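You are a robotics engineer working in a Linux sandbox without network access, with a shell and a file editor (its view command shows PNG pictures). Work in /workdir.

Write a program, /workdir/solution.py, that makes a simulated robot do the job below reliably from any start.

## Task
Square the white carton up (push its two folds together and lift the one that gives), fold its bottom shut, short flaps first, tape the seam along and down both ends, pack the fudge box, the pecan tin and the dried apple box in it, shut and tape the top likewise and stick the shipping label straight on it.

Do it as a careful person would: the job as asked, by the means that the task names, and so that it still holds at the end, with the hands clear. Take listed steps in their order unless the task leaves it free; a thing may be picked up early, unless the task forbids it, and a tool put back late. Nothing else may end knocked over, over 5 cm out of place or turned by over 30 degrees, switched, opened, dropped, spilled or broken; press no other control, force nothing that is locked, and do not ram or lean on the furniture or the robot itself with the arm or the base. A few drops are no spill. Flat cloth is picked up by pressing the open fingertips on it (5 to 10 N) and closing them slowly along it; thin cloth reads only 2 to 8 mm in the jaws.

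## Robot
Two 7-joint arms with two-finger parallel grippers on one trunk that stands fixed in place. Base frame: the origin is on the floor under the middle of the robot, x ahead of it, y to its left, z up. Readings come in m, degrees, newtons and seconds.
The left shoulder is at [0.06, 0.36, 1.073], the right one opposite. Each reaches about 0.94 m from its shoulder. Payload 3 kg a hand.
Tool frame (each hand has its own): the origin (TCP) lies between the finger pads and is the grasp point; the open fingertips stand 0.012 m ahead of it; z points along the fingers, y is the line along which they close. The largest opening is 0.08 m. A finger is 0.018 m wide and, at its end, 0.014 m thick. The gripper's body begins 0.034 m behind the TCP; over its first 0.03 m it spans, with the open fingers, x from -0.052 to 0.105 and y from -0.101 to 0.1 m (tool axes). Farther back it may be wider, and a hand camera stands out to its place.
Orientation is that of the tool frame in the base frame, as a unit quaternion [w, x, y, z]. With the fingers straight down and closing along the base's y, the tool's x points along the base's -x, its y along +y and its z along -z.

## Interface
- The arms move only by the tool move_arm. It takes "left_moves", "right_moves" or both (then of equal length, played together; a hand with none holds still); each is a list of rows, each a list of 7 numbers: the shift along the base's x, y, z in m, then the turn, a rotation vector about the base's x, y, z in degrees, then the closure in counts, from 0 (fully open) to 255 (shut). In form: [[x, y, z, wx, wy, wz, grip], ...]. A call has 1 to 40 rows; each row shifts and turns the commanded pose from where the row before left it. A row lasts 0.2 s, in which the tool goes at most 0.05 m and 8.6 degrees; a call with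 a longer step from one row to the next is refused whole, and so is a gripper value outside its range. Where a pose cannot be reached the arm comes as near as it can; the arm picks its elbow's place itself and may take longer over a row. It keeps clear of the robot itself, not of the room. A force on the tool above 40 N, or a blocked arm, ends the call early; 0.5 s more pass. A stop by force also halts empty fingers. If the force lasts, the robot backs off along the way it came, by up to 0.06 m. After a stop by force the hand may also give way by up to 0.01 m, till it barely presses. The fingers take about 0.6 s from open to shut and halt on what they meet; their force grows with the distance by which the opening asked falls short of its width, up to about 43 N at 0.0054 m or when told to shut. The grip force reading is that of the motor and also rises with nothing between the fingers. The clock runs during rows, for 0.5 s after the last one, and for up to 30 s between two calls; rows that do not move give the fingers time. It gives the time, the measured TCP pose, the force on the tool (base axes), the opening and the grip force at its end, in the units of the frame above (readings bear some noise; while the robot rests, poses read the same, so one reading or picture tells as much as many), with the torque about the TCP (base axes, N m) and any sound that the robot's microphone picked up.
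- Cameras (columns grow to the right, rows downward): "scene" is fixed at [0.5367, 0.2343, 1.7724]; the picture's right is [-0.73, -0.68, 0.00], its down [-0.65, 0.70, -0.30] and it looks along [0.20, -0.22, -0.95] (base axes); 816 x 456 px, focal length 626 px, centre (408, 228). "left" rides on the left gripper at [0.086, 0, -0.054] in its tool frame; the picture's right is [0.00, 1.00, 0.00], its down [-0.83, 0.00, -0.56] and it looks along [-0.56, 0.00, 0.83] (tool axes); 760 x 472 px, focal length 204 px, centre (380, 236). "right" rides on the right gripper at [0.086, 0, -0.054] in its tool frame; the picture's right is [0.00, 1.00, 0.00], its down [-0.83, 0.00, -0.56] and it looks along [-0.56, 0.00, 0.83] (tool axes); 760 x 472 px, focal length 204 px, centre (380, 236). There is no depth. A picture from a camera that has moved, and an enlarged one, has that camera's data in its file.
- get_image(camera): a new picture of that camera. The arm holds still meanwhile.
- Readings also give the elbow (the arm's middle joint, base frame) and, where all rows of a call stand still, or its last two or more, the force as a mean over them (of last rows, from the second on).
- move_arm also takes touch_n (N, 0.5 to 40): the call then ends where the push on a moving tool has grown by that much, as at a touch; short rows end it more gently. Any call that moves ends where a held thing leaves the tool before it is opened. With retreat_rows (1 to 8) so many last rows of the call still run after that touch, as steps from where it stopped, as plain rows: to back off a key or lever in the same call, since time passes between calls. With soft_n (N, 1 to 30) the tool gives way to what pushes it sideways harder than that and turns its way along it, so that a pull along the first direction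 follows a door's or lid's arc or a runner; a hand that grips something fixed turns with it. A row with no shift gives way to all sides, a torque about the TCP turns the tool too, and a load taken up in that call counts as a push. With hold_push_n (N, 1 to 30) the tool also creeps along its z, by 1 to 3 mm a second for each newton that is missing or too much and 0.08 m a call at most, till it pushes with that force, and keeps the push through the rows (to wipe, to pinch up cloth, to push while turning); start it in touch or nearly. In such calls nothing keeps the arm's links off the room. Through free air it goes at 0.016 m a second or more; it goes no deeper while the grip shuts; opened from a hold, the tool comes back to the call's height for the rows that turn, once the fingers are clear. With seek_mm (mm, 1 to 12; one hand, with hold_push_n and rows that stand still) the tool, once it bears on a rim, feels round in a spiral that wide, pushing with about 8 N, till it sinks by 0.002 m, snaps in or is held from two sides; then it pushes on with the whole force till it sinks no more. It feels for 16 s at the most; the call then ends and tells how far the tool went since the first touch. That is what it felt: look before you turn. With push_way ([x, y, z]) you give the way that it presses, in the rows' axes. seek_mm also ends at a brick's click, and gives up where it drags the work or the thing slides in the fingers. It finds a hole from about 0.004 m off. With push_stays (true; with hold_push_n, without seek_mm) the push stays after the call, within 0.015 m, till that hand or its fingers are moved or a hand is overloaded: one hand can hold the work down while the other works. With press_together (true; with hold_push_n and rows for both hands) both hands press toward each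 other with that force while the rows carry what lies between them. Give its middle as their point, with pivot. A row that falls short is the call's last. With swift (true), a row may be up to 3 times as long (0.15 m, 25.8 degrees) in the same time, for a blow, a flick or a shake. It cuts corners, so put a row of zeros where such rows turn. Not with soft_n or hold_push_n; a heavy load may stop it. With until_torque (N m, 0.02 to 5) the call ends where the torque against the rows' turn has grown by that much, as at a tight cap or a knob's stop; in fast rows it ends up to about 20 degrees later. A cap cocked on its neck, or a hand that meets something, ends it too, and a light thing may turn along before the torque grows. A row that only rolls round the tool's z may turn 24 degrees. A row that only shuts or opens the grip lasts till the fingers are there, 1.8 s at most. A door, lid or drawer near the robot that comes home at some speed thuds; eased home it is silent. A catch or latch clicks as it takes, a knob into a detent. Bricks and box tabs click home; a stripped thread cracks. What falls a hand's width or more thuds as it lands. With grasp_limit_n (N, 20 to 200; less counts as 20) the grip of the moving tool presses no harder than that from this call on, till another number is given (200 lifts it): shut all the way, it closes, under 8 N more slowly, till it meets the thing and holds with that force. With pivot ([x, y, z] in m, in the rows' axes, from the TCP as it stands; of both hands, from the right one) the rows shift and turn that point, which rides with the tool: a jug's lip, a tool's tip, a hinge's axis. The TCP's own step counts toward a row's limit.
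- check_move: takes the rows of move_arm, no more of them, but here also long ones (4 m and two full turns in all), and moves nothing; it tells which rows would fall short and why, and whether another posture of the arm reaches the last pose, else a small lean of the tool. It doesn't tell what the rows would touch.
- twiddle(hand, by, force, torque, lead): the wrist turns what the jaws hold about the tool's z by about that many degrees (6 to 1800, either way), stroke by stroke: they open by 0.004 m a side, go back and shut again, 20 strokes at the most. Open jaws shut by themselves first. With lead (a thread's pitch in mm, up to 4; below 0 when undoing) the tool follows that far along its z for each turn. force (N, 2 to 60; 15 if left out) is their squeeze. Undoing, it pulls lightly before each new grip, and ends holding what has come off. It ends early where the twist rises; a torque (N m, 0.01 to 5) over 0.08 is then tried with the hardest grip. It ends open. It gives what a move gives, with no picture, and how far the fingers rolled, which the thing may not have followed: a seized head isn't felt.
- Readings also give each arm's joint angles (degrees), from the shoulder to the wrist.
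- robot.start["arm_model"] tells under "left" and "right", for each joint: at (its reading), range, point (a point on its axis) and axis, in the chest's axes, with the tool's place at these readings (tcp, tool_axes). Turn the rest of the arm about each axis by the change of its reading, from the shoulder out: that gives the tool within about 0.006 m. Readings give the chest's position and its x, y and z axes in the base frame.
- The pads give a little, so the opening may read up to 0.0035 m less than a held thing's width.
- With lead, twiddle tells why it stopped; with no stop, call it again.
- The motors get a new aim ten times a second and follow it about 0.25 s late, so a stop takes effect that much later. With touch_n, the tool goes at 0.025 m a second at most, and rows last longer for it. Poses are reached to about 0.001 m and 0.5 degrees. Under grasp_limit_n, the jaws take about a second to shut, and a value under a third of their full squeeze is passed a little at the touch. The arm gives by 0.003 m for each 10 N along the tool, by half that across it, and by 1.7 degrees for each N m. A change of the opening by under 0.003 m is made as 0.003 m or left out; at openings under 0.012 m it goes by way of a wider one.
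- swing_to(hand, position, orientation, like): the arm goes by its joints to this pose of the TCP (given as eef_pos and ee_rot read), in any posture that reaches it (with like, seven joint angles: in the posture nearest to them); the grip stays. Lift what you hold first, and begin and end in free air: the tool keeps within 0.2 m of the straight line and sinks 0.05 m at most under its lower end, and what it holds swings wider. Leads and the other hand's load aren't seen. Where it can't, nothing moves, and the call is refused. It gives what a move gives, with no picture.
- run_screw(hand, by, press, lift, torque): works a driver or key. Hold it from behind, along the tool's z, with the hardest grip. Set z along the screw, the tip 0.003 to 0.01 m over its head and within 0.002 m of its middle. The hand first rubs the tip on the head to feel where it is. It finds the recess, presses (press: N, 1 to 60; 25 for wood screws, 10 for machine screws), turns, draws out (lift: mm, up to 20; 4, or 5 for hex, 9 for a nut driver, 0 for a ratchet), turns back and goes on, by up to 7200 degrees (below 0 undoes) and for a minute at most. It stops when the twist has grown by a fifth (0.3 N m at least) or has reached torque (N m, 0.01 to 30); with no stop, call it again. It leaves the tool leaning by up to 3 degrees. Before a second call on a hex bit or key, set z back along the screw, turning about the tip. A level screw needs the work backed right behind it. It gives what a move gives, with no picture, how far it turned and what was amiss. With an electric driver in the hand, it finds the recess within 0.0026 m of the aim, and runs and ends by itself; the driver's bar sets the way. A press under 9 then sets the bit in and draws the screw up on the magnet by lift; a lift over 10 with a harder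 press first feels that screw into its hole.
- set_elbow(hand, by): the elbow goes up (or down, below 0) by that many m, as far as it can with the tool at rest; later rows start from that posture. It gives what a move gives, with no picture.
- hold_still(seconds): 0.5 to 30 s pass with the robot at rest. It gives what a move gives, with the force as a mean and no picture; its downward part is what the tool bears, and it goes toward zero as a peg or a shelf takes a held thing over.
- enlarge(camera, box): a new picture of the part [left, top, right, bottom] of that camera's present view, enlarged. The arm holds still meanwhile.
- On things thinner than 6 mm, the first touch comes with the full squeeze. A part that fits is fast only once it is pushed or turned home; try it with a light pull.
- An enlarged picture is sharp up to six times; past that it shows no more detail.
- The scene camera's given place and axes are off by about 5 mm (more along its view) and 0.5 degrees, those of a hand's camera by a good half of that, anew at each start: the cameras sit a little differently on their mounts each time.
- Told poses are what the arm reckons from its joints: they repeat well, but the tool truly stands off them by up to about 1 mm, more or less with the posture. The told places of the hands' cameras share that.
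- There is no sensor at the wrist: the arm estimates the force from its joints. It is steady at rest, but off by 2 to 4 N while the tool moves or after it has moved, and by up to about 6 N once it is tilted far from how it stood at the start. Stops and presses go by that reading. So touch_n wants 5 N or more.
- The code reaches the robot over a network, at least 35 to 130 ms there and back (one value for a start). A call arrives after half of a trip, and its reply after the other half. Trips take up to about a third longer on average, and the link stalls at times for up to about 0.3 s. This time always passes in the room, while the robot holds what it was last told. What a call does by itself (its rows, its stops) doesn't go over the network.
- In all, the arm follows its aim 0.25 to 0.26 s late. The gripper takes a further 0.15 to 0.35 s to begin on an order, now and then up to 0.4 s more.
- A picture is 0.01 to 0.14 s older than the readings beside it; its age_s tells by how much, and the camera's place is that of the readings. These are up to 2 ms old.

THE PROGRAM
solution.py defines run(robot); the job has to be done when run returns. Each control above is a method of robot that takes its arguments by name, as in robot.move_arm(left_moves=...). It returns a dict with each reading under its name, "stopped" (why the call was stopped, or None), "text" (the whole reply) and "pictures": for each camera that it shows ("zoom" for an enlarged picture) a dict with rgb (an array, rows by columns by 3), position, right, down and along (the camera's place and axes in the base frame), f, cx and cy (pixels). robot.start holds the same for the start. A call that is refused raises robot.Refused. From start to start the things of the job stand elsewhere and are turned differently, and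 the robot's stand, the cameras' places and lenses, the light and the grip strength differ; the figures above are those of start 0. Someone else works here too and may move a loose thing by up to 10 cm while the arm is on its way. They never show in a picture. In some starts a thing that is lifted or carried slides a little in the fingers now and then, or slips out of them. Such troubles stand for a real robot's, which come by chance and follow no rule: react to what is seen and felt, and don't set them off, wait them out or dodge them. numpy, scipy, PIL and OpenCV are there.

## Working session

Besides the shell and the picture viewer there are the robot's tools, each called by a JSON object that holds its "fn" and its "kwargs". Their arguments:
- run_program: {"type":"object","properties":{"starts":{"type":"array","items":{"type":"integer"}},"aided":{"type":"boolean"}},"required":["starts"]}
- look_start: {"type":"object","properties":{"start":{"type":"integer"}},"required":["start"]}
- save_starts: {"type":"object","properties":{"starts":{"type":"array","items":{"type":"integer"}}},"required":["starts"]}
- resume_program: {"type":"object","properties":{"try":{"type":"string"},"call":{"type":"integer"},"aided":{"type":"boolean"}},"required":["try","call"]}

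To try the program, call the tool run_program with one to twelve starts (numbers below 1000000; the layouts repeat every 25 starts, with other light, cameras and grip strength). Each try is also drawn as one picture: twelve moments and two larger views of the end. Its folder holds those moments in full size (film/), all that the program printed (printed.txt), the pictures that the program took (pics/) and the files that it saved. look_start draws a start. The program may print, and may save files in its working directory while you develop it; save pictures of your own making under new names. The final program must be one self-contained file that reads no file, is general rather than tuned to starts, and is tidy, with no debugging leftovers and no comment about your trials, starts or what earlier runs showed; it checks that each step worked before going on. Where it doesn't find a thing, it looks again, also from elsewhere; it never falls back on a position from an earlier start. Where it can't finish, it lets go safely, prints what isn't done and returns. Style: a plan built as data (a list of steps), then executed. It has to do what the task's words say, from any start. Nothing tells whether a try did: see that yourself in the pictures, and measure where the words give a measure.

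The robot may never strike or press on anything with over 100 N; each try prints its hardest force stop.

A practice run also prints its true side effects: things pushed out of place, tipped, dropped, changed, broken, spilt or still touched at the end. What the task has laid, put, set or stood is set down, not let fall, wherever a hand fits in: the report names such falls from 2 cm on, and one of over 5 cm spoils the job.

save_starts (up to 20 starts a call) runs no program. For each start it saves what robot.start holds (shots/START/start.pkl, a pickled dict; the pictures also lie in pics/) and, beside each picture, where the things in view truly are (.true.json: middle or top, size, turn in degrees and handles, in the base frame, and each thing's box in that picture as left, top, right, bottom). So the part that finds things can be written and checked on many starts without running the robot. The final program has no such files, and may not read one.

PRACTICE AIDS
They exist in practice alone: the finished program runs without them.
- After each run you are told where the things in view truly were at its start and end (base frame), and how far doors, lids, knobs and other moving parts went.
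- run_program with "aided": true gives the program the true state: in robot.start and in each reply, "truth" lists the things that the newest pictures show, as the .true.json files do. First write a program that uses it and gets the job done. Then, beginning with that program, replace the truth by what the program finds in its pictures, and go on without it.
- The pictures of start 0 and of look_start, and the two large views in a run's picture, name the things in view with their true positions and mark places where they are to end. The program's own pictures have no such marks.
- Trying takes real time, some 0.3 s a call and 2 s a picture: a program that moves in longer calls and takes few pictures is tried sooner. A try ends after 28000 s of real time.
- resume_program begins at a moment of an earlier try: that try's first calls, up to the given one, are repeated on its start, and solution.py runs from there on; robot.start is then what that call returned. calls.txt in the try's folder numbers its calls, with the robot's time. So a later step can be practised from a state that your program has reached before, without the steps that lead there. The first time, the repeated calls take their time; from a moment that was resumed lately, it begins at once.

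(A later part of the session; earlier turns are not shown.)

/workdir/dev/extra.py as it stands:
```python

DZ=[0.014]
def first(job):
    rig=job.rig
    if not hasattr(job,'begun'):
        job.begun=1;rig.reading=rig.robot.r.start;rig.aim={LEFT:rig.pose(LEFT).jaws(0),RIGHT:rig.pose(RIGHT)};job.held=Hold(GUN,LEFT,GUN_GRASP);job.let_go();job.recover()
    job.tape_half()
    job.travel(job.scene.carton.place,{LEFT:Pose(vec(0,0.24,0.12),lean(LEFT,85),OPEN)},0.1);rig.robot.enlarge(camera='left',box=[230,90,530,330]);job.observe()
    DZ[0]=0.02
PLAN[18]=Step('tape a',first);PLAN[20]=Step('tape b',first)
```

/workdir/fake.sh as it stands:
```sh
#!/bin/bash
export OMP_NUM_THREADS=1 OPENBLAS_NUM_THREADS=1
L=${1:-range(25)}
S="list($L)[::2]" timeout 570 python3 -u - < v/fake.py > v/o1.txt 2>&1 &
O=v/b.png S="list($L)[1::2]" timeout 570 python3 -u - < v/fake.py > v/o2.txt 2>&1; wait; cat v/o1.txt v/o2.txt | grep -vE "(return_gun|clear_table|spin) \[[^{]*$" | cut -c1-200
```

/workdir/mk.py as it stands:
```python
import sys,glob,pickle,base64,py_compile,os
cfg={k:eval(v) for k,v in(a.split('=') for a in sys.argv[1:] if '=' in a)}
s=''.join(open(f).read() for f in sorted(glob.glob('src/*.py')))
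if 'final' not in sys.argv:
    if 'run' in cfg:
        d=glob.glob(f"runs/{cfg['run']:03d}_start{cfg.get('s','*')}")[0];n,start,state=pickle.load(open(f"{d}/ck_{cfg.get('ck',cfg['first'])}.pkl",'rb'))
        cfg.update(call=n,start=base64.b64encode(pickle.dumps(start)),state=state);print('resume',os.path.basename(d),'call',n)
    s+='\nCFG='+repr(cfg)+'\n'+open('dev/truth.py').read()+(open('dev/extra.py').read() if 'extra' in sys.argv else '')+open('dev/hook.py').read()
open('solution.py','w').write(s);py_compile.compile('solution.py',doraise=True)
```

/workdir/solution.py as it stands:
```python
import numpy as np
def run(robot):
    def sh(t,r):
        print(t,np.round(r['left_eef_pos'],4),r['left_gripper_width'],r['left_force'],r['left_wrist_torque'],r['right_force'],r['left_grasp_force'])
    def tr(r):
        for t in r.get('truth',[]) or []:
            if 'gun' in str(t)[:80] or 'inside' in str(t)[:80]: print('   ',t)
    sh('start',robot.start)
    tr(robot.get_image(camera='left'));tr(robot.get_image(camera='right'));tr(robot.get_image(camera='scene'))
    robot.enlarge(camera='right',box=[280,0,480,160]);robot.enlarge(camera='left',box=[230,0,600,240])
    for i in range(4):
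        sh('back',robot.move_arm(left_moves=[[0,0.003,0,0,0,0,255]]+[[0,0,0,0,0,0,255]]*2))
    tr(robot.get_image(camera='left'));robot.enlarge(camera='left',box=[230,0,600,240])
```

```bash
cd /workdir && grep -n "poising" v/*.py dev/hook.py dev/truth.py | head -3; ./fake.sh > /tmp/fake.out; grep -B2 "jump\|miss\|EXC" /tmp/fake.out | cut -c1-200; grep -c "^   t " /tmp/fake.out
```

```text
v/t.py:14:                low,up=map(car.pose,poising(rim));q,s0=arm.follow(line([low,up]),np.array(b['left_joint angles']))
   t 927 14 swings 1l 1r 2l 2r 6l 7r 8l 11r 14r 18l 19r 20l
24 station [0.66 0.14 0.  ] D 0.781
   20 tape_half  {'jumpl': [56.025, '[14 6 -11 130 162 21 -133]', 'roll_tape:31<tape_half:8']}
25
```

```bash
cd /workdir && rm -rf dev/src_078; cp -r src dev/src_078; python3 mk.py truth=0 tol=15 fmax=32 cap=1500 zoom=0; grep -n "cap" dev/hook.py | cut -c1-200; tail -5 runs/076_start166/printed.txt | cut -c1-300
```

```text
105:        if spy.clock>CFG.get('cap',1350): raise SystemError('cap')
```

{"fn": "run_program", "kwargs": {"starts": [175,176,177,178,179,180,181,182,183,184,185,186], "aided": true}}

```text
start 175: the program ran to its end; ended at 1052 s after 541 calls; force stops 0; side effects: none; picture: runs/078_start175/film.png
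truly, at the start (base frame, m): fudge box middle [0.613, -0.236, 0.758], turned -86.0 degrees; white carton inside top [0.684, 0.22, 0.818], turned -93.0 degrees; pecan tin middle [0.697, -0.245, 0.771], turned 3.0 degrees; dried apple box middle [0.693, -0.442, 0.76], turned -48.0 degrees; shipping label middle [0.823, -0.25, 0.815], turned -90.0 degrees; white carton left bottom flap middle [0.645, 0.257, 0.748], turned to 0.0 degrees (shut 90.0, open 0.0); white carton front bottom flap middle [0.64, 0.222, 0.742], turned to 0.0 degrees (shut 90.0, open 0.0); white carton back bottom flap middle [0.633, 0.072, 0.751], turned to 0.0 degrees (shut 90.0, open 0.0); white carton left wall middle [0.73, 0.253, 0.748], turned to 2.0 degrees (shut 90.0, open 0.0); white carton right bottom flap middle [0.635, 0.037, 0.744], turned to -0.0 degrees (shut 90.0, open 0.0); white carton back wall middle [0.722, 0.068, 0.751], turned to 178.0 degrees (shut 90.0, open 0.0); white carton right wall middle [0.72, 0.033, 0.744], turned to 2.0 degrees (shut 90.0, open 0.0); label feeder middle [0.849, -0.25, 0.777], turned -90.0 degrees; white carton left top flap middle [0.815, 0.249, 0.748], turned to 0.0 degrees (shut 90.0, open 0.0); white carton front top flap middle [0.817, 0.214, 0.742], turned to 0.0 degrees (shut 90.0, open 0.0); white carton back top flap middle [0.81, 0.064, 0.751], turned to 0.0 degrees (shut 90.0, open 0.0)
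truly, at the end (base frame, m): white carton middle [0.745, 0.127, 0.792], turned -92.0 degrees; shipping label middle [0.643, 0.112, 0.845], turned -2.0 degrees; white carton right top flap middle [0.664, 0.052, 0.839], turned to 89.9 degrees (shut 90.0, open 0.0); white carton left top flap middle [0.672, 0.2, 0.839], turned to 89.9 degrees (shut 90.0, open 0.0); blue tape gun middle [0.737, 0.437, 0.769], turned -5.0 degrees; white carton right wall middle [0.664, 0.014, 0.792], turned to 87.4 degrees (shut 90.0, open 0.0); white carton left wall middle [0.672, 0.238, 0.792], turned to 87.4 degrees (shut 90.0, open 0.0); white carton back top flap middle [0.629, 0.124, 0.843], turned to 90.2 degrees (shut 90.0, open 0.0); white carton front top flap middle [0.707, 0.128, 0.843], turned to 90.2 degrees (shut 90.0, open 0.0); white carton back wall middle [0.591, 0.125, 0.792], turned to 92.6 degrees (shut 90.0, open 0.0); label feeder middle [0.849, -0.25, 0.777], turned -90.0 degrees; white carton back bottom flap middle [0.629, 0.124, 0.742], turned to 90.0 degrees (shut 90.0, open 0.0); white carton front bottom flap middle [0.707, 0.128, 0.742], turned to 90.0 degrees (shut 90.0, open 0.0)
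truly, parts that move: white carton left bottom flap turns from 90 (shut) to 0 (open) degrees: 0 at the start, 0 to 108.4 on the way, 89.7 at the end; white carton front bottom flap turns from 90 (shut) to 0 (open) degrees: 0 at the start, -3.2 to 90.3 on the way, 90 at the end; white carton back bottom flap turns from 90 (shut) to 0 (open) degrees: 0 at the start, -1.4 to 90.3 on the way, 90 at the end; white carton left wall turns from 90 (shut) to 0 (open) degrees: 2 at the start, 2 to 94.6 on the way, 87.4 at the end; white carton right bottom flap turns from 90 (shut) to 0 (open) degrees: -0 at the start, -0 to 105.3 on the way, 89.7 at the end; white carton back wall turns from 90 (shut) to 0 (open) degrees: 178 at the start, 85.4 to 178 on the way, 92.6 at the end; white carton right wall turns from 90 (shut) to 0 (open) degrees: 2 at the start, 2 to 87.5 on the way, 87.4 at the end; white carton left top flap turns from 90 (shut) to 0 (open) degrees: 0 at the start, -127.7 to 101.2 on the way, 89.9 at the end

start 176: the program ran to its end; ended at 1347 s after 672 calls; force stops 1, the hardest at 40 N; side effects: none; picture: runs/078_start176/film.png
truly, at the start (base frame, m): fudge box middle [0.624, -0.191, 0.758], turned -143.0 degrees; white carton inside top [0.709, 0.248, 0.818], turned -92.0 degrees; pecan tin middle [0.819, -0.345, 0.771], turned 78.0 degrees; dried apple box middle [0.624, -0.34, 0.76], turned -170.0 degrees; shipping label middle [0.768, -0.2, 0.815], turned -109.0 degrees; white carton front bottom flap middle [0.665, 0.249, 0.742], turned to 0.0 degrees (shut 90.0, open 0.0); white carton left bottom flap middle [0.67, 0.284, 0.748], turned to 0.0 degrees (shut 90.0, open 0.0); white carton back bottom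 flap middle [0.66, 0.1, 0.751], turned to 0.0 degrees (shut 90.0, open 0.0); white carton left wall middle [0.755, 0.282, 0.748], turned to 2.0 degrees (shut 90.0, open 0.0); white carton back wall middle [0.749, 0.097, 0.751], turned to 178.0 degrees (shut 90.0, open 0.0); label feeder middle [0.792, -0.209, 0.777], turned -109.0 degrees; white carton left top flap middle [0.84, 0.279, 0.748], turned to 0.0 degrees (shut 90.0, open 0.0); white carton front top flap middle [0.842, 0.244, 0.742], turned to 0.0 degrees (shut 90.0, open 0.0); white carton back top flap middle [0.838, 0.094, 0.751], turned to 0.0 degrees (shut 90.0, open 0.0)
truly, at the end (base frame, m): white carton middle [0.76, 0.136, 0.792], turned -96.0 degrees; shipping label middle [0.653, 0.13, 0.845], turned -6.0 degrees; white carton left top flap middle [0.691, 0.216, 0.839], turned to 89.9 degrees (shut 90.0, open 0.0); white carton left wall middle [0.694, 0.254, 0.792], turned to 89.2 degrees (shut 90.0, open 0.0); white carton right top flap middle [0.675, 0.07, 0.839], turned to 89.9 degrees (shut 90.0, open 0.0); white carton right wall middle [0.672, 0.032, 0.792], turned to 89.2 degrees (shut 90.0, open 0.0); white carton front top flap middle [0.722, 0.14, 0.843], turned to 90.2 degrees (shut 90.0, open 0.0); white carton back top flap middle [0.644, 0.146, 0.843], turned to 90.2 degrees (shut 90.0, open 0.0); blue tape gun middle [0.885, 0.468, 0.769], turned -20.0 degrees; white carton back wall middle [0.606, 0.149, 0.792], turned to 90.8 degrees (shut 90.0, open 0.0); label feeder middle [0.792, -0.209, 0.777], turned -109.0 degrees; white carton back bottom flap middle [0.644, 0.146, 0.742], turned to 90.0 degrees (shut 90.0, open 0.0)
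truly, parts that move: white carton front bottom flap turns from 90 (shut) to 0 (open) degrees: 0 at the start, -4 to 90.3 on the way, 90 at the end; white carton left bottom flap turns from 90 (shut) to 0 (open) degrees: 0 at the start, 0 to 108.2 on the way, 89.7 at the end; white carton back bottom flap turns from 90 (shut) to 0 (open) degrees: 0 at the start, -1.4 to 90.3 on the way, 90 at the end; white carton left wall turns from 90 (shut) to 0 (open) degrees: 2 at the start, 2 to 93.1 on the way, 89.2 at the end; white carton back wall turns from 90 (shut) to 0 (open) degrees: 178 at the start, 86.9 to 178 on the way, 90.8 at the end; white carton left top flap turns from 90 (shut) to 0 (open) degrees: 0 at the start, -126.3 to 101.1 on the way, 89.9 at the end; white carton front top flap turns from 90 (shut) to 0 (open) degrees: 0 at the start, -36.3 to 90.3 on the way, 90.2 at the end; white carton back top flap turns from 90 (shut) to 0 (open) degrees: 0 at the start, -17.2 to 90.3 on the way, 90.2 at the end

start 177: the program ran to its end; ended at 1177 s after 606 calls; force stops 0; side effects: none; picture: runs/078_start177/film.png
truly, at the start (base frame, m): fudge box middle [0.629, -0.02, 0.758], turned -164.0 degrees; white carton inside top [0.524, 0.365, 0.818], turned -68.0 degrees; pecan tin middle [0.693, -0.165, 0.771], turned 56.0 degrees; dried apple box middle [0.901, -0.071, 0.76], turned 11.0 degrees; shipping label middle [0.82, 0.047, 0.815], turned -64.0 degrees; white carton left bottom flap middle [0.473, 0.383, 0.748], turned to 0.0 degrees (shut 90.0, open 0.0); white carton front bottom flap middle [0.483, 0.349, 0.742], turned to 0.0 degrees (shut 90.0, open 0.0); white carton back bottom flap middle [0.539,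 0.21, 0.751], turned to 0.0 degrees (shut 90.0, open 0.0); white carton left wall middle [0.552, 0.415, 0.748], turned to 2.0 degrees (shut 90.0, open 0.0); white carton right bottom flap middle [0.556, 0.179, 0.744], turned to -0.0 degrees (shut 90.0, open 0.0); white carton back wall middle [0.621, 0.243, 0.751], turned to 178.0 degrees (shut 90.0, open 0.0); white carton right wall middle [0.635, 0.211, 0.744], turned to 2.0 degrees (shut 90.0, open 0.0); white carton left top flap middle [0.63, 0.447, 0.748], turned to 0.0 degrees (shut 90.0, open 0.0); white carton front top flap middle [0.647, 0.416, 0.742], turned to 0.0 degrees (shut 90.0, open 0.0); white carton back top flap middle [0.704, 0.277, 0.751], turned to 0.0 degrees (shut 90.0, open 0.0); white carton right top flap middle [0.713, 0.243, 0.744], turned to -0.0 degrees (shut 90.0, open 0.0)
truly, at the end (base frame, m): white carton middle [0.691, 0.161, 0.792], turned -94.0 degrees; shipping label middle [0.585, 0.146, 0.845], turned -4.0 degrees; white carton left top flap middle [0.62, 0.236, 0.839], turned to 89.9 degrees (shut 90.0, open 0.0); white carton right top flap middle [0.607, 0.089, 0.839], turned to 89.9 degrees (shut 90.0, open 0.0); white carton left wall middle [0.621, 0.274, 0.792], turned to 87.4 degrees (shut 90.0, open 0.0); white carton right wall middle [0.606, 0.051, 0.792], turned to 87.4 degrees (shut 90.0, open 0.0); white carton back top flap middle [0.575, 0.162, 0.843], turned to 90.2 degrees (shut 90.0, open 0.0); white carton front top flap middle [0.653, 0.163, 0.843], turned to 90.2 degrees (shut 90.0, open 0.0); white carton back wall middle [0.537, 0.164, 0.792], turned to 92.6 degrees (shut 90.0, open 0.0); blue tape gun middle [0.601, 0.641, 0.769], turned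 4.0 degrees; white carton back bottom flap middle [0.575, 0.162, 0.742], turned to 90.0 degrees (shut 90.0, open 0.0); white carton front bottom flap middle [0.653, 0.163, 0.742], turned to 90.0 degrees (shut 90.0, open 0.0); label feeder middle [0.844, 0.058, 0.777], turned -64.0 degrees
truly, parts that move: white carton left bottom flap turns from 90 (shut) to 0 (open) degrees: 0 at the start, 0 to 108.5 on the way, 89.7 at the end; white carton front bottom flap turns from 90 (shut) to 0 (open) degrees: 0 at the start, -3.7 to 90.3 on the way, 90 at the end; white carton back bottom flap turns from 90 (shut) to 0 (open) degrees: 0 at the start, -2.5 to 90.3 on the way, 90 at the end; white carton left wall turns from 90 (shut) to 0 (open) degrees: 2 at the start, 2 to 94.2 on the way, 87.4 at the end; white carton right bottom flap turns from 90 (shut) to 0 (open) degrees: -0 at the start, -0 to 106.8 on the way, 89.7 at the end; white carton back wall turns from 90 (shut) to 0 (open) degrees: 178 at the start, 85.8 to 178 on the way, 92.6 at the end; white carton right wall turns from 90 (shut) to 0 (open) degrees: 2 at the start, 2 to 94.2 on the way, 87.4 at the end; white carton left top flap turns from 90 (shut) to 0 (open) degrees: 0 at the start, -126.7 to 101 on the way, 89.9 at the end

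start 178: the program ran to its end; ended at 1514 s after 748 calls; force stops 0; side effects: none; picture: runs/078_start178/film.png
truly, at the start (base frame, m): fudge box middle [0.703, -0.184, 0.758], turned -90.0 degrees; white carton inside top [0.608, 0.314, 0.818], turned -81.0 degrees; pecan tin middle [0.62, -0.035, 0.771], turned -77.0 degrees; dried apple box middle [0.596, -0.154, 0.76], turned 66.0 degrees; shipping label middle [0.79, -0.132, 0.815], turned -90.0 degrees; white carton left bottom flap middle [0.563, 0.342, 0.748], turned to 0.0 degrees (shut 90.0, open 0.0); white carton front bottom flap middle [0.565, 0.307, 0.742], turned to 0.0 degrees (shut 90.0, open 0.0); white carton left wall middle [0.647, 0.355, 0.748], turned to 2.0 degrees (shut 90.0, open 0.0); label feeder middle [0.816, -0.132, 0.777], turned -90.0 degrees; white carton right bottom flap middle [0.596, 0.125, 0.744], turned to -0.0 degrees (shut 90.0, open 0.0); white carton left top flap middle [0.731, 0.368, 0.748], turned to 0.0 degrees (shut 90.0, open 0.0); white carton back bottom flap middle [0.587, 0.159, 0.751], turned to 0.0 degrees (shut 90.0, open 0.0); white carton front top flap middle [0.74, 0.334, 0.742], turned to 0.0 degrees (shut 90.0, open 0.0); white carton right wall middle [0.68, 0.137, 0.744], turned to 2.0 degrees (shut 90.0, open 0.0); white carton back wall middle [0.675, 0.172, 0.751], turned to 178.0 degrees (shut 90.0, open 0.0); white carton back top flap middle [0.763, 0.185, 0.751], turned to 0.0 degrees (shut 90.0, open 0.0)
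truly, at the end (base frame, m): white carton middle [0.727, 0.104, 0.792], turned -98.0 degrees; shipping label middle [0.621, 0.099, 0.845], turned -7.0 degrees; white carton right top flap middle [0.639, 0.039, 0.839], turned to 89.9 degrees (shut 90.0, open 0.0); white carton left top flap middle [0.662, 0.184, 0.839], turned to 89.9 degrees (shut 90.0, open 0.0); white carton left wall middle [0.666, 0.223, 0.792], turned to 87.4 degrees (shut 90.0, open 0.0); white carton right wall middle [0.635, 0.001, 0.792], turned to 87.4 degrees (shut 90.0, open 0.0); blue tape gun middle [0.76, 0.53, 0.769], turned -92.0 degrees; white carton back top flap middle [0.612, 0.114, 0.843], turned to 90.2 degrees (shut 90.0, open 0.0); white carton front top flap middle [0.689, 0.11, 0.843], turned to 90.2 degrees (shut 90.0, open 0.0); white carton back wall middle [0.574, 0.119, 0.792], turned to 92.6 degrees (shut 90.0, open 0.0); leaflet middle [0.989, 0.249, 0.873], turned -79.0 degrees; label feeder middle [0.816, -0.132, 0.777], turned -90.0 degrees
truly, parts that move: white carton left bottom flap turns from 90 (shut) to 0 (open) degrees: 0 at the start, 0 to 108.6 on the way, 89.7 at the end; white carton front bottom flap turns from 90 (shut) to 0 (open) degrees: 0 at the start, -3.8 to 90.3 on the way, 90 at the end; white carton left wall turns from 90 (shut) to 0 (open) degrees: 2 at the start, 2 to 93.6 on the way, 87.4 at the end; white carton right bottom flap turns from 90 (shut) to 0 (open) degrees: -0 at the start, -0 to 107.4 on the way, 89.7 at the end; white carton left top flap turns from 90 (shut) to 0 (open) degrees: 0 at the start, -126.8 to 101.3 on the way, 89.9 at the end; white carton back bottom flap turns from 90 (shut) to 0 (open) degrees: 0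 at the start, -2.9 to 90.3 on the way, 90 at the end; white carton front top flap turns from 90 (shut) to 0 (open) degrees: 0 at the start, -36.2 to 90.3 on the way, 90.2 at the end; white carton right wall turns from 90 (shut) to 0 (open) degrees: 2 at the start, 2 to 93.6 on the way, 87.4 at the end
EXC

start 179: the program ran to its end; ended at 1028 s after 565 calls; force stops 0; side effects: none; picture: runs/078_start179/film.png
truly, at the start (base frame, m): fudge box middle [0.615, -0.163, 0.758], turned -93.0 degrees; white carton inside top [0.717, 0.188, 0.818], turned -97.0 degrees; pecan tin middle [0.81, -0.303, 0.771], turned -7.0 degrees; dried apple box middle [0.56, -0.269, 0.76], turned 176.0 degrees; shipping label middle [0.822, -0.202, 0.815], turned -97.0 degrees; white carton left bottom flap middle [0.681, 0.227, 0.748], turned to 0.0 degrees (shut 90.0, open 0.0); white carton front bottom flap middle [0.673, 0.193, 0.742], turned to 0.0 degrees (shut 90.0, open 0.0); white carton left wall middle [0.766, 0.217, 0.748], turned to 2.0 degrees (shut 90.0, open 0.0); white carton back bottom flap middle [0.656, 0.044, 0.751], turned to 0.0 degrees (shut 90.0, open 0.0); white carton left top flap middle [0.85, 0.208, 0.748], turned to 0.0 degrees (shut 90.0, open 0.0); white carton back wall middle [0.744, 0.034, 0.751], turned to 178.0 degrees (shut 90.0, open 0.0); white carton right bottom flap middle [0.656, 0.009, 0.744], turned to -0.0 degrees (shut 90.0, open 0.0); white carton front top flap middle [0.85, 0.172, 0.742], turned to 0.0 degrees (shut 90.0, open 0.0); white carton right wall middle [0.74, -0.001, 0.744], turned to 2.0 degrees (shut 90.0, open 0.0); white carton back top flap middle [0.832, 0.023, 0.751], turned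 to 0.0 degrees (shut 90.0, open 0.0); blue tape gun middle [0.826, 0.491, 0.769], turned -12.0 degrees
truly, at the end (base frame, m): white carton middle [0.77, 0.109, 0.792], turned -95.0 degrees; shipping label middle [0.667, 0.102, 0.845], turned -5.0 degrees; white carton right top flap middle [0.686, 0.04, 0.839], turned to 89.9 degrees (shut 90.0, open 0.0); white carton left top flap middle [0.702, 0.186, 0.839], turned to 89.9 degrees (shut 90.0, open 0.0); white carton right wall middle [0.684, 0.002, 0.792], turned to 87.4 degrees (shut 90.0, open 0.0); white carton left wall middle [0.703, 0.224, 0.792], turned to 87.4 degrees (shut 90.0, open 0.0); white carton back top flap middle [0.655, 0.113, 0.843], turned to 90.2 degrees (shut 90.0, open 0.0); blue tape gun middle [0.826, 0.488, 0.769], turned -13.0 degrees; white carton front top flap middle [0.732, 0.113, 0.843], turned to 90.2 degrees (shut 90.0, open 0.0); white carton back wall middle [0.617, 0.116, 0.792], turned to 92.6 degrees (shut 90.0, open 0.0); label feeder middle [0.848, -0.205, 0.777], turned -97.0 degrees
truly, parts that move: white carton left bottom flap turns from 90 (shut) to 0 (open) degrees: 0 at the start, 0 to 109.9 on the way, 89.7 at the end; white carton front bottom flap turns from 90 (shut) to 0 (open) degrees: 0 at the start, -4.1 to 90.3 on the way, 90 at the end; white carton left wall turns from 90 (shut) to 0 (open) degrees: 2 at the start, 2 to 93.3 on the way, 87.4 at the end; white carton back bottom flap turns from 90 (shut) to 0 (open) degrees: 0 at the start, -1.2 to 90.3 on the way, 90 at the end; white carton left top flap turns from 90 (shut) to 0 (open) degrees: 0 at the start, -126 to 101.4 on the way, 89.9 at the end; white carton back wall turns from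 90 (shut) to 0 (open) degrees: 178 at the start, 86.7 to 178 on the way, 92.6 at the end; white carton right bottom flap turns from 90 (shut) to 0 (open) degrees: -0 at the start, -0 to 107.3 on the way, 89.7 at the end; white carton front top flap turns from 90 (shut) to 0 (open) degrees: 0 at the start, -36.3 to 90.3 on the way, 90.2 at the end

start 180: the program ran to its end; ended at 1130 s after 599 calls; force stops 0; side effects: none; picture: runs/078_start180/film.png
truly, at the start (base frame, m): fudge box middle [0.596, -0.203, 0.758], turned 36.0 degrees; white carton inside top [0.717, 0.199, 0.818], turned -96.0 degrees; pecan tin middle [0.799, -0.164, 0.771], turned -176.0 degrees; dried apple box middle [0.595, -0.376, 0.76], turned -44.0 degrees; shipping label middle [0.806, -0.283, 0.815], turned -96.0 degrees; white carton left bottom flap middle [0.68, 0.238, 0.748], turned to 0.0 degrees (shut 90.0, open 0.0); white carton front bottom flap middle [0.673, 0.204, 0.742], turned to 0.0 degrees (shut 90.0, open 0.0); white carton back bottom flap middle [0.657, 0.055, 0.751], turned to 0.0 degrees (shut 90.0, open 0.0); white carton left wall middle [0.765, 0.229, 0.748], turned to 2.0 degrees (shut 90.0, open 0.0); white carton right bottom flap middle [0.658, 0.019, 0.744], turned to -0.0 degrees (shut 90.0, open 0.0); white carton back wall middle [0.746, 0.045, 0.751], turned to 178.0 degrees (shut 90.0, open 0.0); white carton right wall middle [0.742, 0.01, 0.744], turned to 2.0 degrees (shut 90.0, open 0.0); white carton left top flap middle [0.849, 0.22, 0.748], turned to 0.0 degrees (shut 90.0, open 0.0); white carton front top flap middle [0.85, 0.185, 0.742], turned to 0.0 degrees (shut 90.0, open 0.0); blue tape gun middle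 [0.805, 0.41, 0.769], turned -11.0 degrees; white carton back top flap middle [0.834, 0.036, 0.751], turned to 0.0 degrees (shut 90.0, open 0.0)
truly, at the end (base frame, m): white carton middle [0.744, 0.128, 0.792], turned -91.0 degrees; shipping label middle [0.641, 0.113, 0.845], turned -1.0 degrees; white carton right top flap middle [0.664, 0.053, 0.839], turned to 89.9 degrees (shut 90.0, open 0.0); white carton left top flap middle [0.671, 0.2, 0.839], turned to 89.9 degrees (shut 90.0, open 0.0); white carton right wall middle [0.665, 0.015, 0.792], turned to 87.4 degrees (shut 90.0, open 0.0); white carton left wall middle [0.67, 0.238, 0.792], turned to 87.4 degrees (shut 90.0, open 0.0); blue tape gun middle [0.808, 0.411, 0.769], turned -10.0 degrees; white carton back top flap middle [0.629, 0.124, 0.843], turned to 90.2 degrees (shut 90.0, open 0.0); white carton front top flap middle [0.706, 0.129, 0.843], turned to 90.2 degrees (shut 90.0, open 0.0); white carton back wall middle [0.591, 0.125, 0.792], turned to 92.6 degrees (shut 90.0, open 0.0); label feeder middle [0.832, -0.285, 0.777], turned -96.0 degrees; white carton front bottom flap middle [0.706, 0.129, 0.742], turned to 90.0 degrees (shut 90.0, open 0.0)
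truly, parts that move: white carton left bottom flap turns from 90 (shut) to 0 (open) degrees: 0 at the start, 0 to 107.4 on the way, 89.7 at the end; white carton front bottom flap turns from 90 (shut) to 0 (open) degrees: 0 at the start, -3.2 to 90.3 on the way, 90 at the end; white carton back bottom flap turns from 90 (shut) to 0 (open) degrees: 0 at the start, -2.3 to 90.3 on the way, 90 at the end; white carton left wall turns from 90 (shut) to 0 (open) degrees: 2 at the start, 2 to 94.6 on the way, 87.4 at the end; white carton right bottom flap turns from 90 (shut) to 0 (open) degrees: -0 at the start, -0 to 106.4 on the way, 89.7 at the end; white carton back wall turns from 90 (shut) to 0 (open) degrees: 178 at the start, 85.4 to 178 on the way, 92.6 at the end; white carton right wall turns from 90 (shut) to 0 (open) degrees: 2 at the start, 2 to 87.5 on the way, 87.4 at the end; white carton left top flap turns from 90 (shut) to 0 (open) degrees: 0 at the start, -127.8 to 101 on the way, 89.9 at the end

start 181: the program ran to its end; ended at 1180 s after 606 calls; force stops 0; side effects: none; picture: runs/078_start181/film.png
truly, at the start (base frame, m): fudge box middle [0.694, -0.095, 0.758], turned -122.0 degrees; white carton inside top [0.597, 0.328, 0.818], turned -61.0 degrees; pecan tin middle [0.701, 0.02, 0.771], turned -169.0 degrees; dried apple box middle [0.828, -0.119, 0.76], turned 141.0 degrees; shipping label middle [0.856, 0.036, 0.815], turned -61.0 degrees; label feeder middle [0.879, 0.049, 0.777], turned -61.0 degrees; white carton left bottom flap middle [0.545, 0.338, 0.748], turned to 0.0 degrees (shut 90.0, open 0.0); white carton back bottom flap middle [0.632, 0.175, 0.751], turned to 0.0 degrees (shut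 90.0, open 0.0); white carton front bottom flap middle [0.559, 0.306, 0.742], turned to 0.0 degrees (shut 90.0, open 0.0); white carton back wall middle [0.71, 0.219, 0.751], turned to 178.0 degrees (shut 90.0, open 0.0); white carton left wall middle [0.619, 0.38, 0.748], turned to 2.0 degrees (shut 90.0, open 0.0); white carton back top flap middle [0.787, 0.263, 0.751], turned to 0.0 degrees (shut 90.0, open 0.0); white carton left top flap middle [0.693, 0.422, 0.748], turned to 0.0 degrees (shut 90.0, open 0.0)
truly, at the end (base frame, m): white carton middle [0.742, 0.192, 0.792], turned -92.0 degrees; shipping label middle [0.637, 0.174, 0.845], turned -2.0 degrees; white carton right top flap middle [0.661, 0.118, 0.839], turned to 89.9 degrees (shut 90.0, open 0.0); white carton left top flap middle [0.67, 0.265, 0.839], turned to 89.9 degrees (shut 90.0, open 0.0); white carton left wall middle [0.669, 0.303, 0.792], turned to 87.4 degrees (shut 90.0, open 0.0); white carton right wall middle [0.662, 0.079, 0.792], turned to 87.4 degrees (shut 90.0, open 0.0); white carton back top flap middle [0.627, 0.189, 0.843], turned to 90.2 degrees (shut 90.0, open 0.0); white carton front top flap middle [0.704, 0.193, 0.843], turned to 90.2 degrees (shut 90.0, open 0.0); blue tape gun middle [0.709, 0.618, 0.769], turned 8.0 degrees; white carton back wall middle [0.589, 0.191, 0.792], turned to 92.6 degrees (shut 90.0, open 0.0); white carton back bottom flap middle [0.627, 0.189, 0.742], turned to 90.0 degrees (shut 90.0, open 0.0); white carton front bottom flap middle [0.704, 0.193, 0.742], turned to 90.0 degrees (shut 90.0, open 0.0); leaflet middle [1.049, 0.373, 0.873], turned -79.0 degrees; label feeder middle [0.879, 0.049, 0.777], turned -61.0 degrees
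truly, parts that move: white carton left bottom flap turns from 90 (shut) to 0 (open) degrees: 0 at the start, 0 to 109.7 on the way, 89.7 at the end; white carton back bottom flap turns from 90 (shut) to 0 (open) degrees: 0 at the start, -1.5 to 90.3 on the way, 90 at the end; white carton front bottom flap turns from 90 (shut) to 0 (open) degrees: 0 at the start, -3.5 to 90.3 on the way, 90 at the end; white carton back wall turns from 90 (shut) to 0 (open) degrees: 178 at the start, 85.8 to 178 on the way, 92.6 at the end; white carton left wall turns from 90 (shut) to 0 (open) degrees: 2 at the start, 2 to 94.2 on the way, 87.4 at the end; white carton back top flap turns from 90 (shut) to 0 (open) degrees: 0 at the start, -17.1 to 90.3 on the way, 90.2 at the end; white carton left top flap turns from 90 (shut) to 0 (open) degrees: 0 at the start, -126.5 to 101 on the way, 89.9 at the end; white carton front top flap turns from 90 (shut) to 0 (open) degrees: 0 at the start, -36.2 to 90.3 on the way, 90.2 at the end

start 182: the program ran to its end; ended at 1020 s after 513 calls; force stops 0; side effects: none; picture: runs/078_start182/film.png
truly, at the start (base frame, m): fudge box middle [0.704, -0.075, 0.758], turned -59.0 degrees; white carton inside top [0.648, 0.241, 0.818], turned -85.0 degrees; pecan tin middle [0.902, 0.202, 0.771], turned -104.0 degrees; dried apple box middle [0.696, -0.199, 0.76], turned -162.0 degrees; shipping label middle [0.849, -0.073, 0.815], turned -120.0 degrees; white carton left bottom flap middle [0.605, 0.272, 0.748], turned to 0.0 degrees (shut 90.0, open 0.0); white carton front bottom flap middle [0.604, 0.237, 0.742], turned to 0.0 degrees (shut 90.0, open 0.0); white carton left wall middle [0.689, 0.28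, 0.748], turned to 2.0 degrees (shut 90.0, open 0.0); white carton right bottom flap middle [0.625, 0.053, 0.744], turned to -0.0 degrees (shut 90.0, open 0.0); white carton left top flap middle [0.774, 0.288, 0.748], turned to 0.0 degrees (shut 90.0, open 0.0); white carton back bottom flap middle [0.618, 0.087, 0.751], turned to 0.0 degrees (shut 90.0, open 0.0); white carton right wall middle [0.71, 0.061, 0.744], turned to 2.0 degrees (shut 90.0, open 0.0); label feeder middle [0.872, -0.086, 0.777], turned -120.0 degrees; white carton front top flap middle [0.781, 0.253, 0.742], turned to 0.0 degrees (shut 90.0, open 0.0); white carton back wall middle [0.706, 0.096, 0.751], turned to 178.0 degrees (shut 90.0, open 0.0); blue tape gun middle [0.743, 0.563, 0.769], turned -24.0 degrees
truly, at the end (base frame, m): white carton middle [0.744, 0.178, 0.792], turned -93.0 degrees; shipping label middle [0.639, 0.165, 0.845], turned -3.0 degrees; white carton left top flap middle [0.672, 0.252, 0.839], turned to 89.9 degrees (shut 90.0, open 0.0); white carton right top flap middle [0.661, 0.105, 0.839], turned to 89.9 degrees (shut 90.0, open 0.0); white carton left wall middle [0.673, 0.29, 0.792], turned to 87.4 degrees (shut 90.0, open 0.0); white carton right wall middle [0.661, 0.067, 0.792], turned to 87.4 degrees (shut 90.0, open 0.0); blue tape gun middle [0.742, 0.56, 0.769], turned -23.0 degrees; white carton back top flap middle [0.628, 0.178, 0.843], turned to 90.2 degrees (shut 90.0, open 0.0); white carton front top flap middle [0.706, 0.18, 0.843], turned to 90.2 degrees (shut 90.0, open 0.0); white carton back wall middle [0.59, 0.18, 0.792], turned to 92.6 degrees (shut 90.0, open 0.0); label feeder middle [0.872, -0.086, 0.777], turned -120.0 degrees
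truly, parts that move: white carton left bottom flap turns from 90 (shut) to 0 (open) degrees: 0 at the start, 0 to 109.8 on the way, 89.7 at the end; white carton front bottom flap turns from 90 (shut) to 0 (open) degrees: 0 at the start, -3.9 to 90.3 on the way, 90 at the end; white carton left wall turns from 90 (shut) to 0 (open) degrees: 2 at the start, 2 to 93.7 on the way, 87.4 at the end; white carton right bottom flap turns from 90 (shut) to 0 (open) degrees: -0 at the start, -0 to 107.7 on the way, 89.7 at the end; white carton left top flap turns from 90 (shut) to 0 (open) degrees: 0 at the start, -128 to 101.2 on the way, 89.9 at the end; white carton back bottom flap turns from 90 (shut) to 0 (open) degrees: 0 at the start, -3.7 to 90.3 on the way, 90 at the end; white carton right wall turns from 90 (shut) to 0 (open) degrees: 2 at the start, 2 to 87.5 on the way, 87.4 at the end; white carton front top flap turns from 90 (shut) to 0 (open) degrees: 0 at the start, -36.2 to 90.3 on the way, 90.2 at the end

start 183: the program ran to its end; ended at 1114 s after 582 calls; force stops 0; side effects: none; picture: runs/078_start183/film.png
truly, at the start (base frame, m): fudge box middle [0.795, -0.384, 0.758], turned -105.0 degrees; white carton inside top [0.64, 0.161, 0.818], turned -84.0 degrees; pecan tin middle [0.655, -0.159, 0.771], turned -134.0 degrees; dried apple box middle [0.663, -0.307, 0.76], turned -121.0 degrees; shipping label middle [0.794, -0.209, 0.815], turned -72.0 degrees; white carton left bottom flap middle [0.596, 0.191, 0.748], turned to 0.0 degrees (shut 90.0, open 0.0); white carton front bottom flap middle [0.596, 0.156, 0.742], turned to 0.0 degrees (shut 90.0, open 0.0); white carton left wall middle [0.681, 0.2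, 0.748], turned to 2.0 degrees (shut 90.0, open 0.0); white carton back bottom flap middle [0.612, 0.007, 0.751], turned to 0.0 degrees (shut 90.0, open 0.0); white carton left top flap middle [0.765, 0.209, 0.748], turned to 0.0 degrees (shut 90.0, open 0.0); white carton back wall middle [0.7, 0.016, 0.751], turned to 178.0 degrees (shut 90.0, open 0.0); white carton front top flap middle [0.773, 0.175, 0.742], turned to 0.0 degrees (shut 90.0, open 0.0); white carton back top flap middle [0.789, 0.026, 0.751], turned to 0.0 degrees (shut 90.0, open 0.0)
truly, at the end (base frame, m): white carton middle [0.763, 0.13, 0.792], turned -91.0 degrees; shipping label middle [0.658, 0.115, 0.845], turned -1.0 degrees; white carton left top flap middle [0.688, 0.204, 0.839], turned to 89.9 degrees (shut 90.0, open 0.0); white carton right top flap middle [0.685, 0.057, 0.839], turned to 89.9 degrees (shut 90.0, open 0.0); white carton left wall middle [0.688, 0.242, 0.792], turned to 89.3 degrees (shut 90.0, open 0.0); white carton right wall middle [0.684, 0.019, 0.792], turned to 89.3 degrees (shut 90.0, open 0.0); white carton back top flap middle [0.647, 0.13, 0.843], turned to 90.2 degrees (shut 90.0, open 0.0); white carton front top flap middle [0.725, 0.131, 0.843], turned to 90.2 degrees (shut 90.0, open 0.0); blue tape gun middle [0.846, 0.503, 0.769], turned -2.0 degrees; white carton left bottom flap middle [0.688, 0.204, 0.745], turned to 89.7 degrees (shut 90.0, open 0.0); white carton back wall middle [0.609, 0.131, 0.792], turned to 90.7 degrees (shut 90.0, open 0.0); label feeder middle [0.819, -0.201, 0.777], turned -72.0 degrees; white carton back bottom flap middle [0.647, 0.13, 0.742], turned to 90.0 degrees (shut 90.0, open 0.0); white carton front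 bottom flap middle [0.725, 0.131, 0.742], turned to 90.0 degrees (shut 90.0, open 0.0); leaflet middle [0.988, 0.175, 0.873], turned -93.0 degrees
truly, parts that move: white carton left bottom flap turns from 90 (shut) to 0 (open) degrees: 0 at the start, 0 to 107.9 on the way, 89.7 at the end; white carton front bottom flap turns from 90 (shut) to 0 (open) degrees: 0 at the start, -3.7 to 90.3 on the way, 90 at the end; white carton left wall turns from 90 (shut) to 0 (open) degrees: 2 at the start, 2 to 93.9 on the way, 89.3 at the end; white carton back bottom flap turns from 90 (shut) to 0 (open) degrees: 0 at the start, -5.1 to 90.3 on the way, 90 at the end; white carton left top flap turns from 90 (shut) to 0 (open) degrees: 0 at the start, -126.7 to 101 on the way, 89.9 at the end; white carton back wall turns from 90 (shut) to 0 (open) degrees: 178 at the start, 86.1 to 178 on the way, 90.7 at the end; white carton front top flap turns from 90 (shut) to 0 (open) degrees: 0 at the start, -35.9 to 90.3 on the way, 90.2 at the end; white carton back top flap turns from 90 (shut) to 0 (open) degrees: 0 at the start, -19.8 to 90.3 on the way, 90.2 at the end

start 184: the program ran to its end; ended at 1104 s after 580 calls; force stops 0; side effects: none; picture: runs/078_start184/film.png
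truly, at the start (base frame, m): fudge box middle [0.588, -0.221, 0.758], turned -84.0 degrees; white carton inside top [0.715, 0.224, 0.818], turned -105.0 degrees; pecan tin middle [0.805, -0.27, 0.771], turned 52.0 degrees; dried apple box middle [0.698, -0.265, 0.76], turned -170.0 degrees; shipping label middle [0.834, -0.15, 0.815], turned -89.0 degrees; white carton front bottom flap middle [0.672, 0.235, 0.742], turned to 0.0 degrees (shut 90.0, open 0.0); white carton left bottom flap middle [0.685, 0.268, 0.748], turned to 0.0 degrees (shut 90.0, open 0.0); white carton back bottom flap middle [0.634, 0.09, 0.751], turned to 0.0 degrees (shut 90.0, open 0.0); white carton right bottom flap middle [0.629, 0.055, 0.744], turned to -0.0 degrees (shut 90.0, open 0.0); white carton left wall middle [0.767, 0.247, 0.748], turned to 2.0 degrees (shut 90.0, open 0.0); white carton back wall middle [0.72, 0.068, 0.751], turned to 178.0 degrees (shut 90.0, open 0.0); white carton right wall middle [0.711, 0.033, 0.744], turned to 2.0 degrees (shut 90.0, open 0.0); white carton left top flap middle [0.849, 0.225, 0.748], turned to 0.0 degrees (shut 90.0, open 0.0); white carton front top flap middle [0.844, 0.19, 0.742], turned to 0.0 degrees (shut 90.0, open 0.0); white carton back top flap middle [0.806, 0.045, 0.751], turned to 0.0 degrees (shut 90.0, open 0.0); label feeder middle [0.86, -0.15, 0.777], turned -89.0 degrees
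truly, at the end (base frame, m): white carton middle [0.768, 0.119, 0.792], turned -93.0 degrees; shipping label middle [0.664, 0.107, 0.845], turned -3.0 degrees; white carton left top flap middle [0.697, 0.193, 0.839], turned to 89.9 degrees (shut 90.0, open 0.0); white carton right top flap middle [0.686, 0.046, 0.839], turned to 89.9 degrees (shut 90.0, open 0.0); white carton left wall middle [0.697, 0.231, 0.792], turned to 87.4 degrees (shut 90.0, open 0.0); white carton right wall middle [0.686, 0.008, 0.792], turned to 87.4 degrees (shut 90.0, open 0.0); white carton back top flap middle [0.653, 0.118, 0.843], turned to 90.2 degrees (shut 90.0, open 0.0); blue tape gun middle [0.748, 0.54, 0.769], turned -19.0 degrees; white carton front top flap middle [0.73, 0.121, 0.843], turned to 90.2 degrees (shut 90.0, open 0.0); white carton back wall middle [0.615, 0.12, 0.792], turned to 92.6 degrees (shut 90.0, open 0.0); label feeder middle [0.86, -0.15, 0.777], turned -89.0 degrees
truly, parts that move: white carton front bottom flap turns from 90 (shut) to 0 (open) degrees: 0 at the start, -2.8 to 90.3 on the way, 90 at the end; white carton left bottom flap turns from 90 (shut) to 0 (open) degrees: 0 at the start, 0 to 109 on the way, 89.7 at the end; white carton back bottom flap turns from 90 (shut) to 0 (open) degrees: 0 at the start, -1.4 to 90.3 on the way, 90 at the end; white carton right bottom flap turns from 90 (shut) to 0 (open) degrees: -0 at the start, -0 to 105.3 on the way, 89.7 at the end; white carton left wall turns from 90 (shut) to 0 (open) degrees: 2 at the start, 2 to 94.7 on the way, 87.4 at the end; white carton back wall turns from 90 (shut) to 0 (open) degrees: 178 at the start, 85.3 to 178 on the way, 92.6 at the end; white carton right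 wall turns from 90 (shut) to 0 (open) degrees: 2 at the start, 2 to 87.4 on the way, 87.4 at the end; white carton left top flap turns from 90 (shut) to 0 (open) degrees: 0 at the start, -127.1 to 100.9 on the way, 89.9 at the end

start 185: the program ran to its end; ended at 1037 s after 537 calls; force stops 0; side effects: none; picture: runs/078_start185/film.png
truly, at the start (base frame, m): fudge box middle [0.633, -0.282, 0.758], turned 72.0 degrees; white carton inside top [0.684, 0.137, 0.818], turned -103.0 degrees; pecan tin middle [0.803, -0.396, 0.771], turned -93.0 degrees; dried apple box middle [0.589, -0.49, 0.76], turned 102.0 degrees; shipping label middle [0.771, -0.23, 0.815], turned -104.0 degrees; white carton left bottom flap middle [0.652, 0.18, 0.748], turned to 0.0 degrees (shut 90.0, open 0.0); white carton front bottom flap middle [0.641, 0.147, 0.742], turned to 0.0 degrees (shut 90.0, open 0.0); white carton left wall middle [0.735, 0.161, 0.748], turned to 2.0 degrees (shut 90.0, open 0.0); white carton back bottom flap middle [0.608, 0.0, 0.751], turned to 0.0 degrees (shut 90.0, open 0.0); white carton back wall middle [0.694, -0.019, 0.751], turned to 178.0 degrees (shut 90.0, open 0.0); white carton left top flap middle [0.818, 0.142, 0.748], turned to 0.0 degrees (shut 90.0, open 0.0); label feeder middle [0.796, -0.236, 0.777], turned -104.0 degrees; white carton front top flap middle [0.814, 0.107, 0.742], turned to 0.0 degrees (shut 90.0, open 0.0); white carton right bottom flap middle [0.604, -0.035, 0.744], turned to -0.0 degrees (shut 90.0, open 0.0); white carton right wall middle [0.686, -0.054, 0.744], turned to 2.0 degrees (shut 90.0, open 0.0); white carton back top flap middle [0.781, -0.039, 0.751], turned to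 0.0 degrees (shut 90.0, open 0.0)
truly, at the end (base frame, m): white carton middle [0.746, 0.126, 0.792], turned -89.0 degrees; shipping label middle [0.639, 0.105, 0.845], turned 1.0 degrees; white carton right top flap middle [0.67, 0.047, 0.839], turned to 89.9 degrees (shut 90.0, open 0.0); white carton left top flap middle [0.669, 0.194, 0.839], turned to 89.9 degrees (shut 90.0, open 0.0); white carton right wall middle [0.672, 0.009, 0.792], turned to 87.4 degrees (shut 90.0, open 0.0); white carton left wall middle [0.667, 0.233, 0.792], turned to 87.4 degrees (shut 90.0, open 0.0); white carton back top flap middle [0.631, 0.117, 0.843], turned to 90.2 degrees (shut 90.0, open 0.0); white carton front top flap middle [0.708, 0.125, 0.843], turned to 90.2 degrees (shut 90.0, open 0.0); label feeder middle [0.796, -0.236, 0.777], turned -104.0 degrees; white carton back wall middle [0.593, 0.116, 0.792], turned to 92.6 degrees (shut 90.0, open 0.0); blue tape gun middle [0.907, 0.346, 0.769], turned -22.0 degrees; white carton front bottom flap middle [0.708, 0.125, 0.742], turned to 90.0 degrees (shut 90.0, open 0.0)
truly, parts that move: white carton left bottom flap turns from 90 (shut) to 0 (open) degrees: 0 at the start, 0 to 107.3 on the way, 89.7 at the end; white carton front bottom flap turns from 90 (shut) to 0 (open) degrees: 0 at the start, -2.9 to 90.3 on the way, 90 at the end; white carton left wall turns from 90 (shut) to 0 (open) degrees: 2 at the start, 2 to 94.7 on the way, 87.4 at the end; white carton back bottom flap turns from 90 (shut) to 0 (open) degrees: 0 at the start, -2.1 to 90.3 on the way, 90 at the end; white carton back wall turns from 90 (shut) to 0 (open) degrees: 178 at the start, 85.3 to 178 on the way, 92.6 at the end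; white carton left top flap turns from 90 (shut) to 0 (open) degrees: 0 at the start, -125.4 to 101 on the way, 89.9 at the end; white carton front top flap turns from 90 (shut) to 0 (open) degrees: 0 at the start, -35.8 to 90.3 on the way, 90.2 at the end; white carton right bottom flap turns from 90 (shut) to 0 (open) degrees: -0 at the start, -0 to 107.1 on the way, 89.7 at the end

start 186: the program ran to its end; ended at 1062 s after 553 calls; force stops 0; side effects: none; picture: runs/078_start186/film.png
truly, at the start (base frame, m): fudge box middle [0.7, -0.147, 0.758], turned -40.0 degrees; white carton inside top [0.729, 0.366, 0.818], turned -104.0 degrees; pecan tin middle [0.871, 0.015, 0.771], turned -132.0 degrees; dried apple box middle [0.774, -0.267, 0.76], turned -175.0 degrees; shipping label middle [0.924, -0.132, 0.815], turned -98.0 degrees; white carton back bottom flap middle [0.65, 0.231, 0.751], turned to 0.0 degrees (shut 90.0, open 0.0); white carton right bottom flap middle [0.646, 0.196, 0.744], turned to -0.0 degrees (shut 90.0, open 0.0); white carton front bottom flap middle [0.686, 0.376, 0.742], turned to 0.0 degrees (shut 90.0, open 0.0); white carton left bottom flap middle [0.698, 0.41, 0.748], turned to 0.0 degrees (shut 90.0, open 0.0); white carton right wall middle [0.728, 0.175, 0.744], turned to 2.0 degrees (shut 90.0, open 0.0); white carton back wall middle [0.736, 0.21, 0.751], turned to 178.0 degrees (shut 90.0, open 0.0)
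truly, at the end (base frame, m): white carton middle [0.78, 0.097, 0.792], turned -94.0 degrees; shipping label middle [0.673, 0.083, 0.845], turned -4.0 degrees; white carton right top flap middle [0.696, 0.025, 0.839], turned to 89.9 degrees (shut 90.0, open 0.0); white carton left top flap middle [0.709, 0.172, 0.839], turned to 89.9 degrees (shut 90.0, open 0.0); white carton right wall middle [0.695, -0.013, 0.792], turned to 87.4 degrees (shut 90.0, open 0.0); white carton left wall middle [0.71, 0.21, 0.792], turned to 87.4 degrees (shut 90.0, open 0.0); white carton back top flap middle [0.664, 0.098, 0.843], turned to 90.2 degrees (shut 90.0, open 0.0); white carton front top flap middle [0.742, 0.099, 0.843], turned to 90.2 degrees (shut 90.0, open 0.0); white carton back wall middle [0.626, 0.1, 0.792], turned to 92.6 degrees (shut 90.0, open 0.0); blue tape gun middle [0.868, 0.557, 0.769], turned -1.0 degrees; white carton back bottom flap middle [0.664, 0.098, 0.742], turned to 90.0 degrees (shut 90.0, open 0.0); white carton front bottom flap middle [0.742, 0.099, 0.742], turned to 90.0 degrees (shut 90.0, open 0.0); label feeder middle [0.95, -0.136, 0.777], turned -98.0 degrees
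truly, parts that move: white carton back bottom flap turns from 90 (shut) to 0 (open) degrees: 0 at the start, -1.2 to 90.3 on the way, 90 at the end; white carton right bottom flap turns from 90 (shut) to 0 (open) degrees: -0 at the start, -0 to 107.2 on the way, 89.7 at the end; white carton front bottom flap turns from 90 (shut) to 0 (open) degrees: 0 at the start, -4.5 to 90.3 on the way, 90 at the end; white carton left bottom flap turns from 90 (shut) to 0 (open) degrees: 0 at the start, 0 to 106.7 on the way, 89.7 at the end; white carton right wall turns from 90 (shut) to 0 (open) degrees: 2 at the start, 2 to 93.7 on the way, 87.4 at the end; white carton back wall turns from 90 (shut) to 0 (open) degrees: 178 at the start, 86.3 to 178 on the way, 92.6 at the end; white carton left wall turns from 90 (shut) to 0 (open) degrees: 2 at the start, 2 to 93.7 on the way, 87.4 at the end; white carton left top flap turns from 90 (shut) to 0 (open) degrees: 0 at the start, -124.5 to 101 on the way, 89.9 at the end
```

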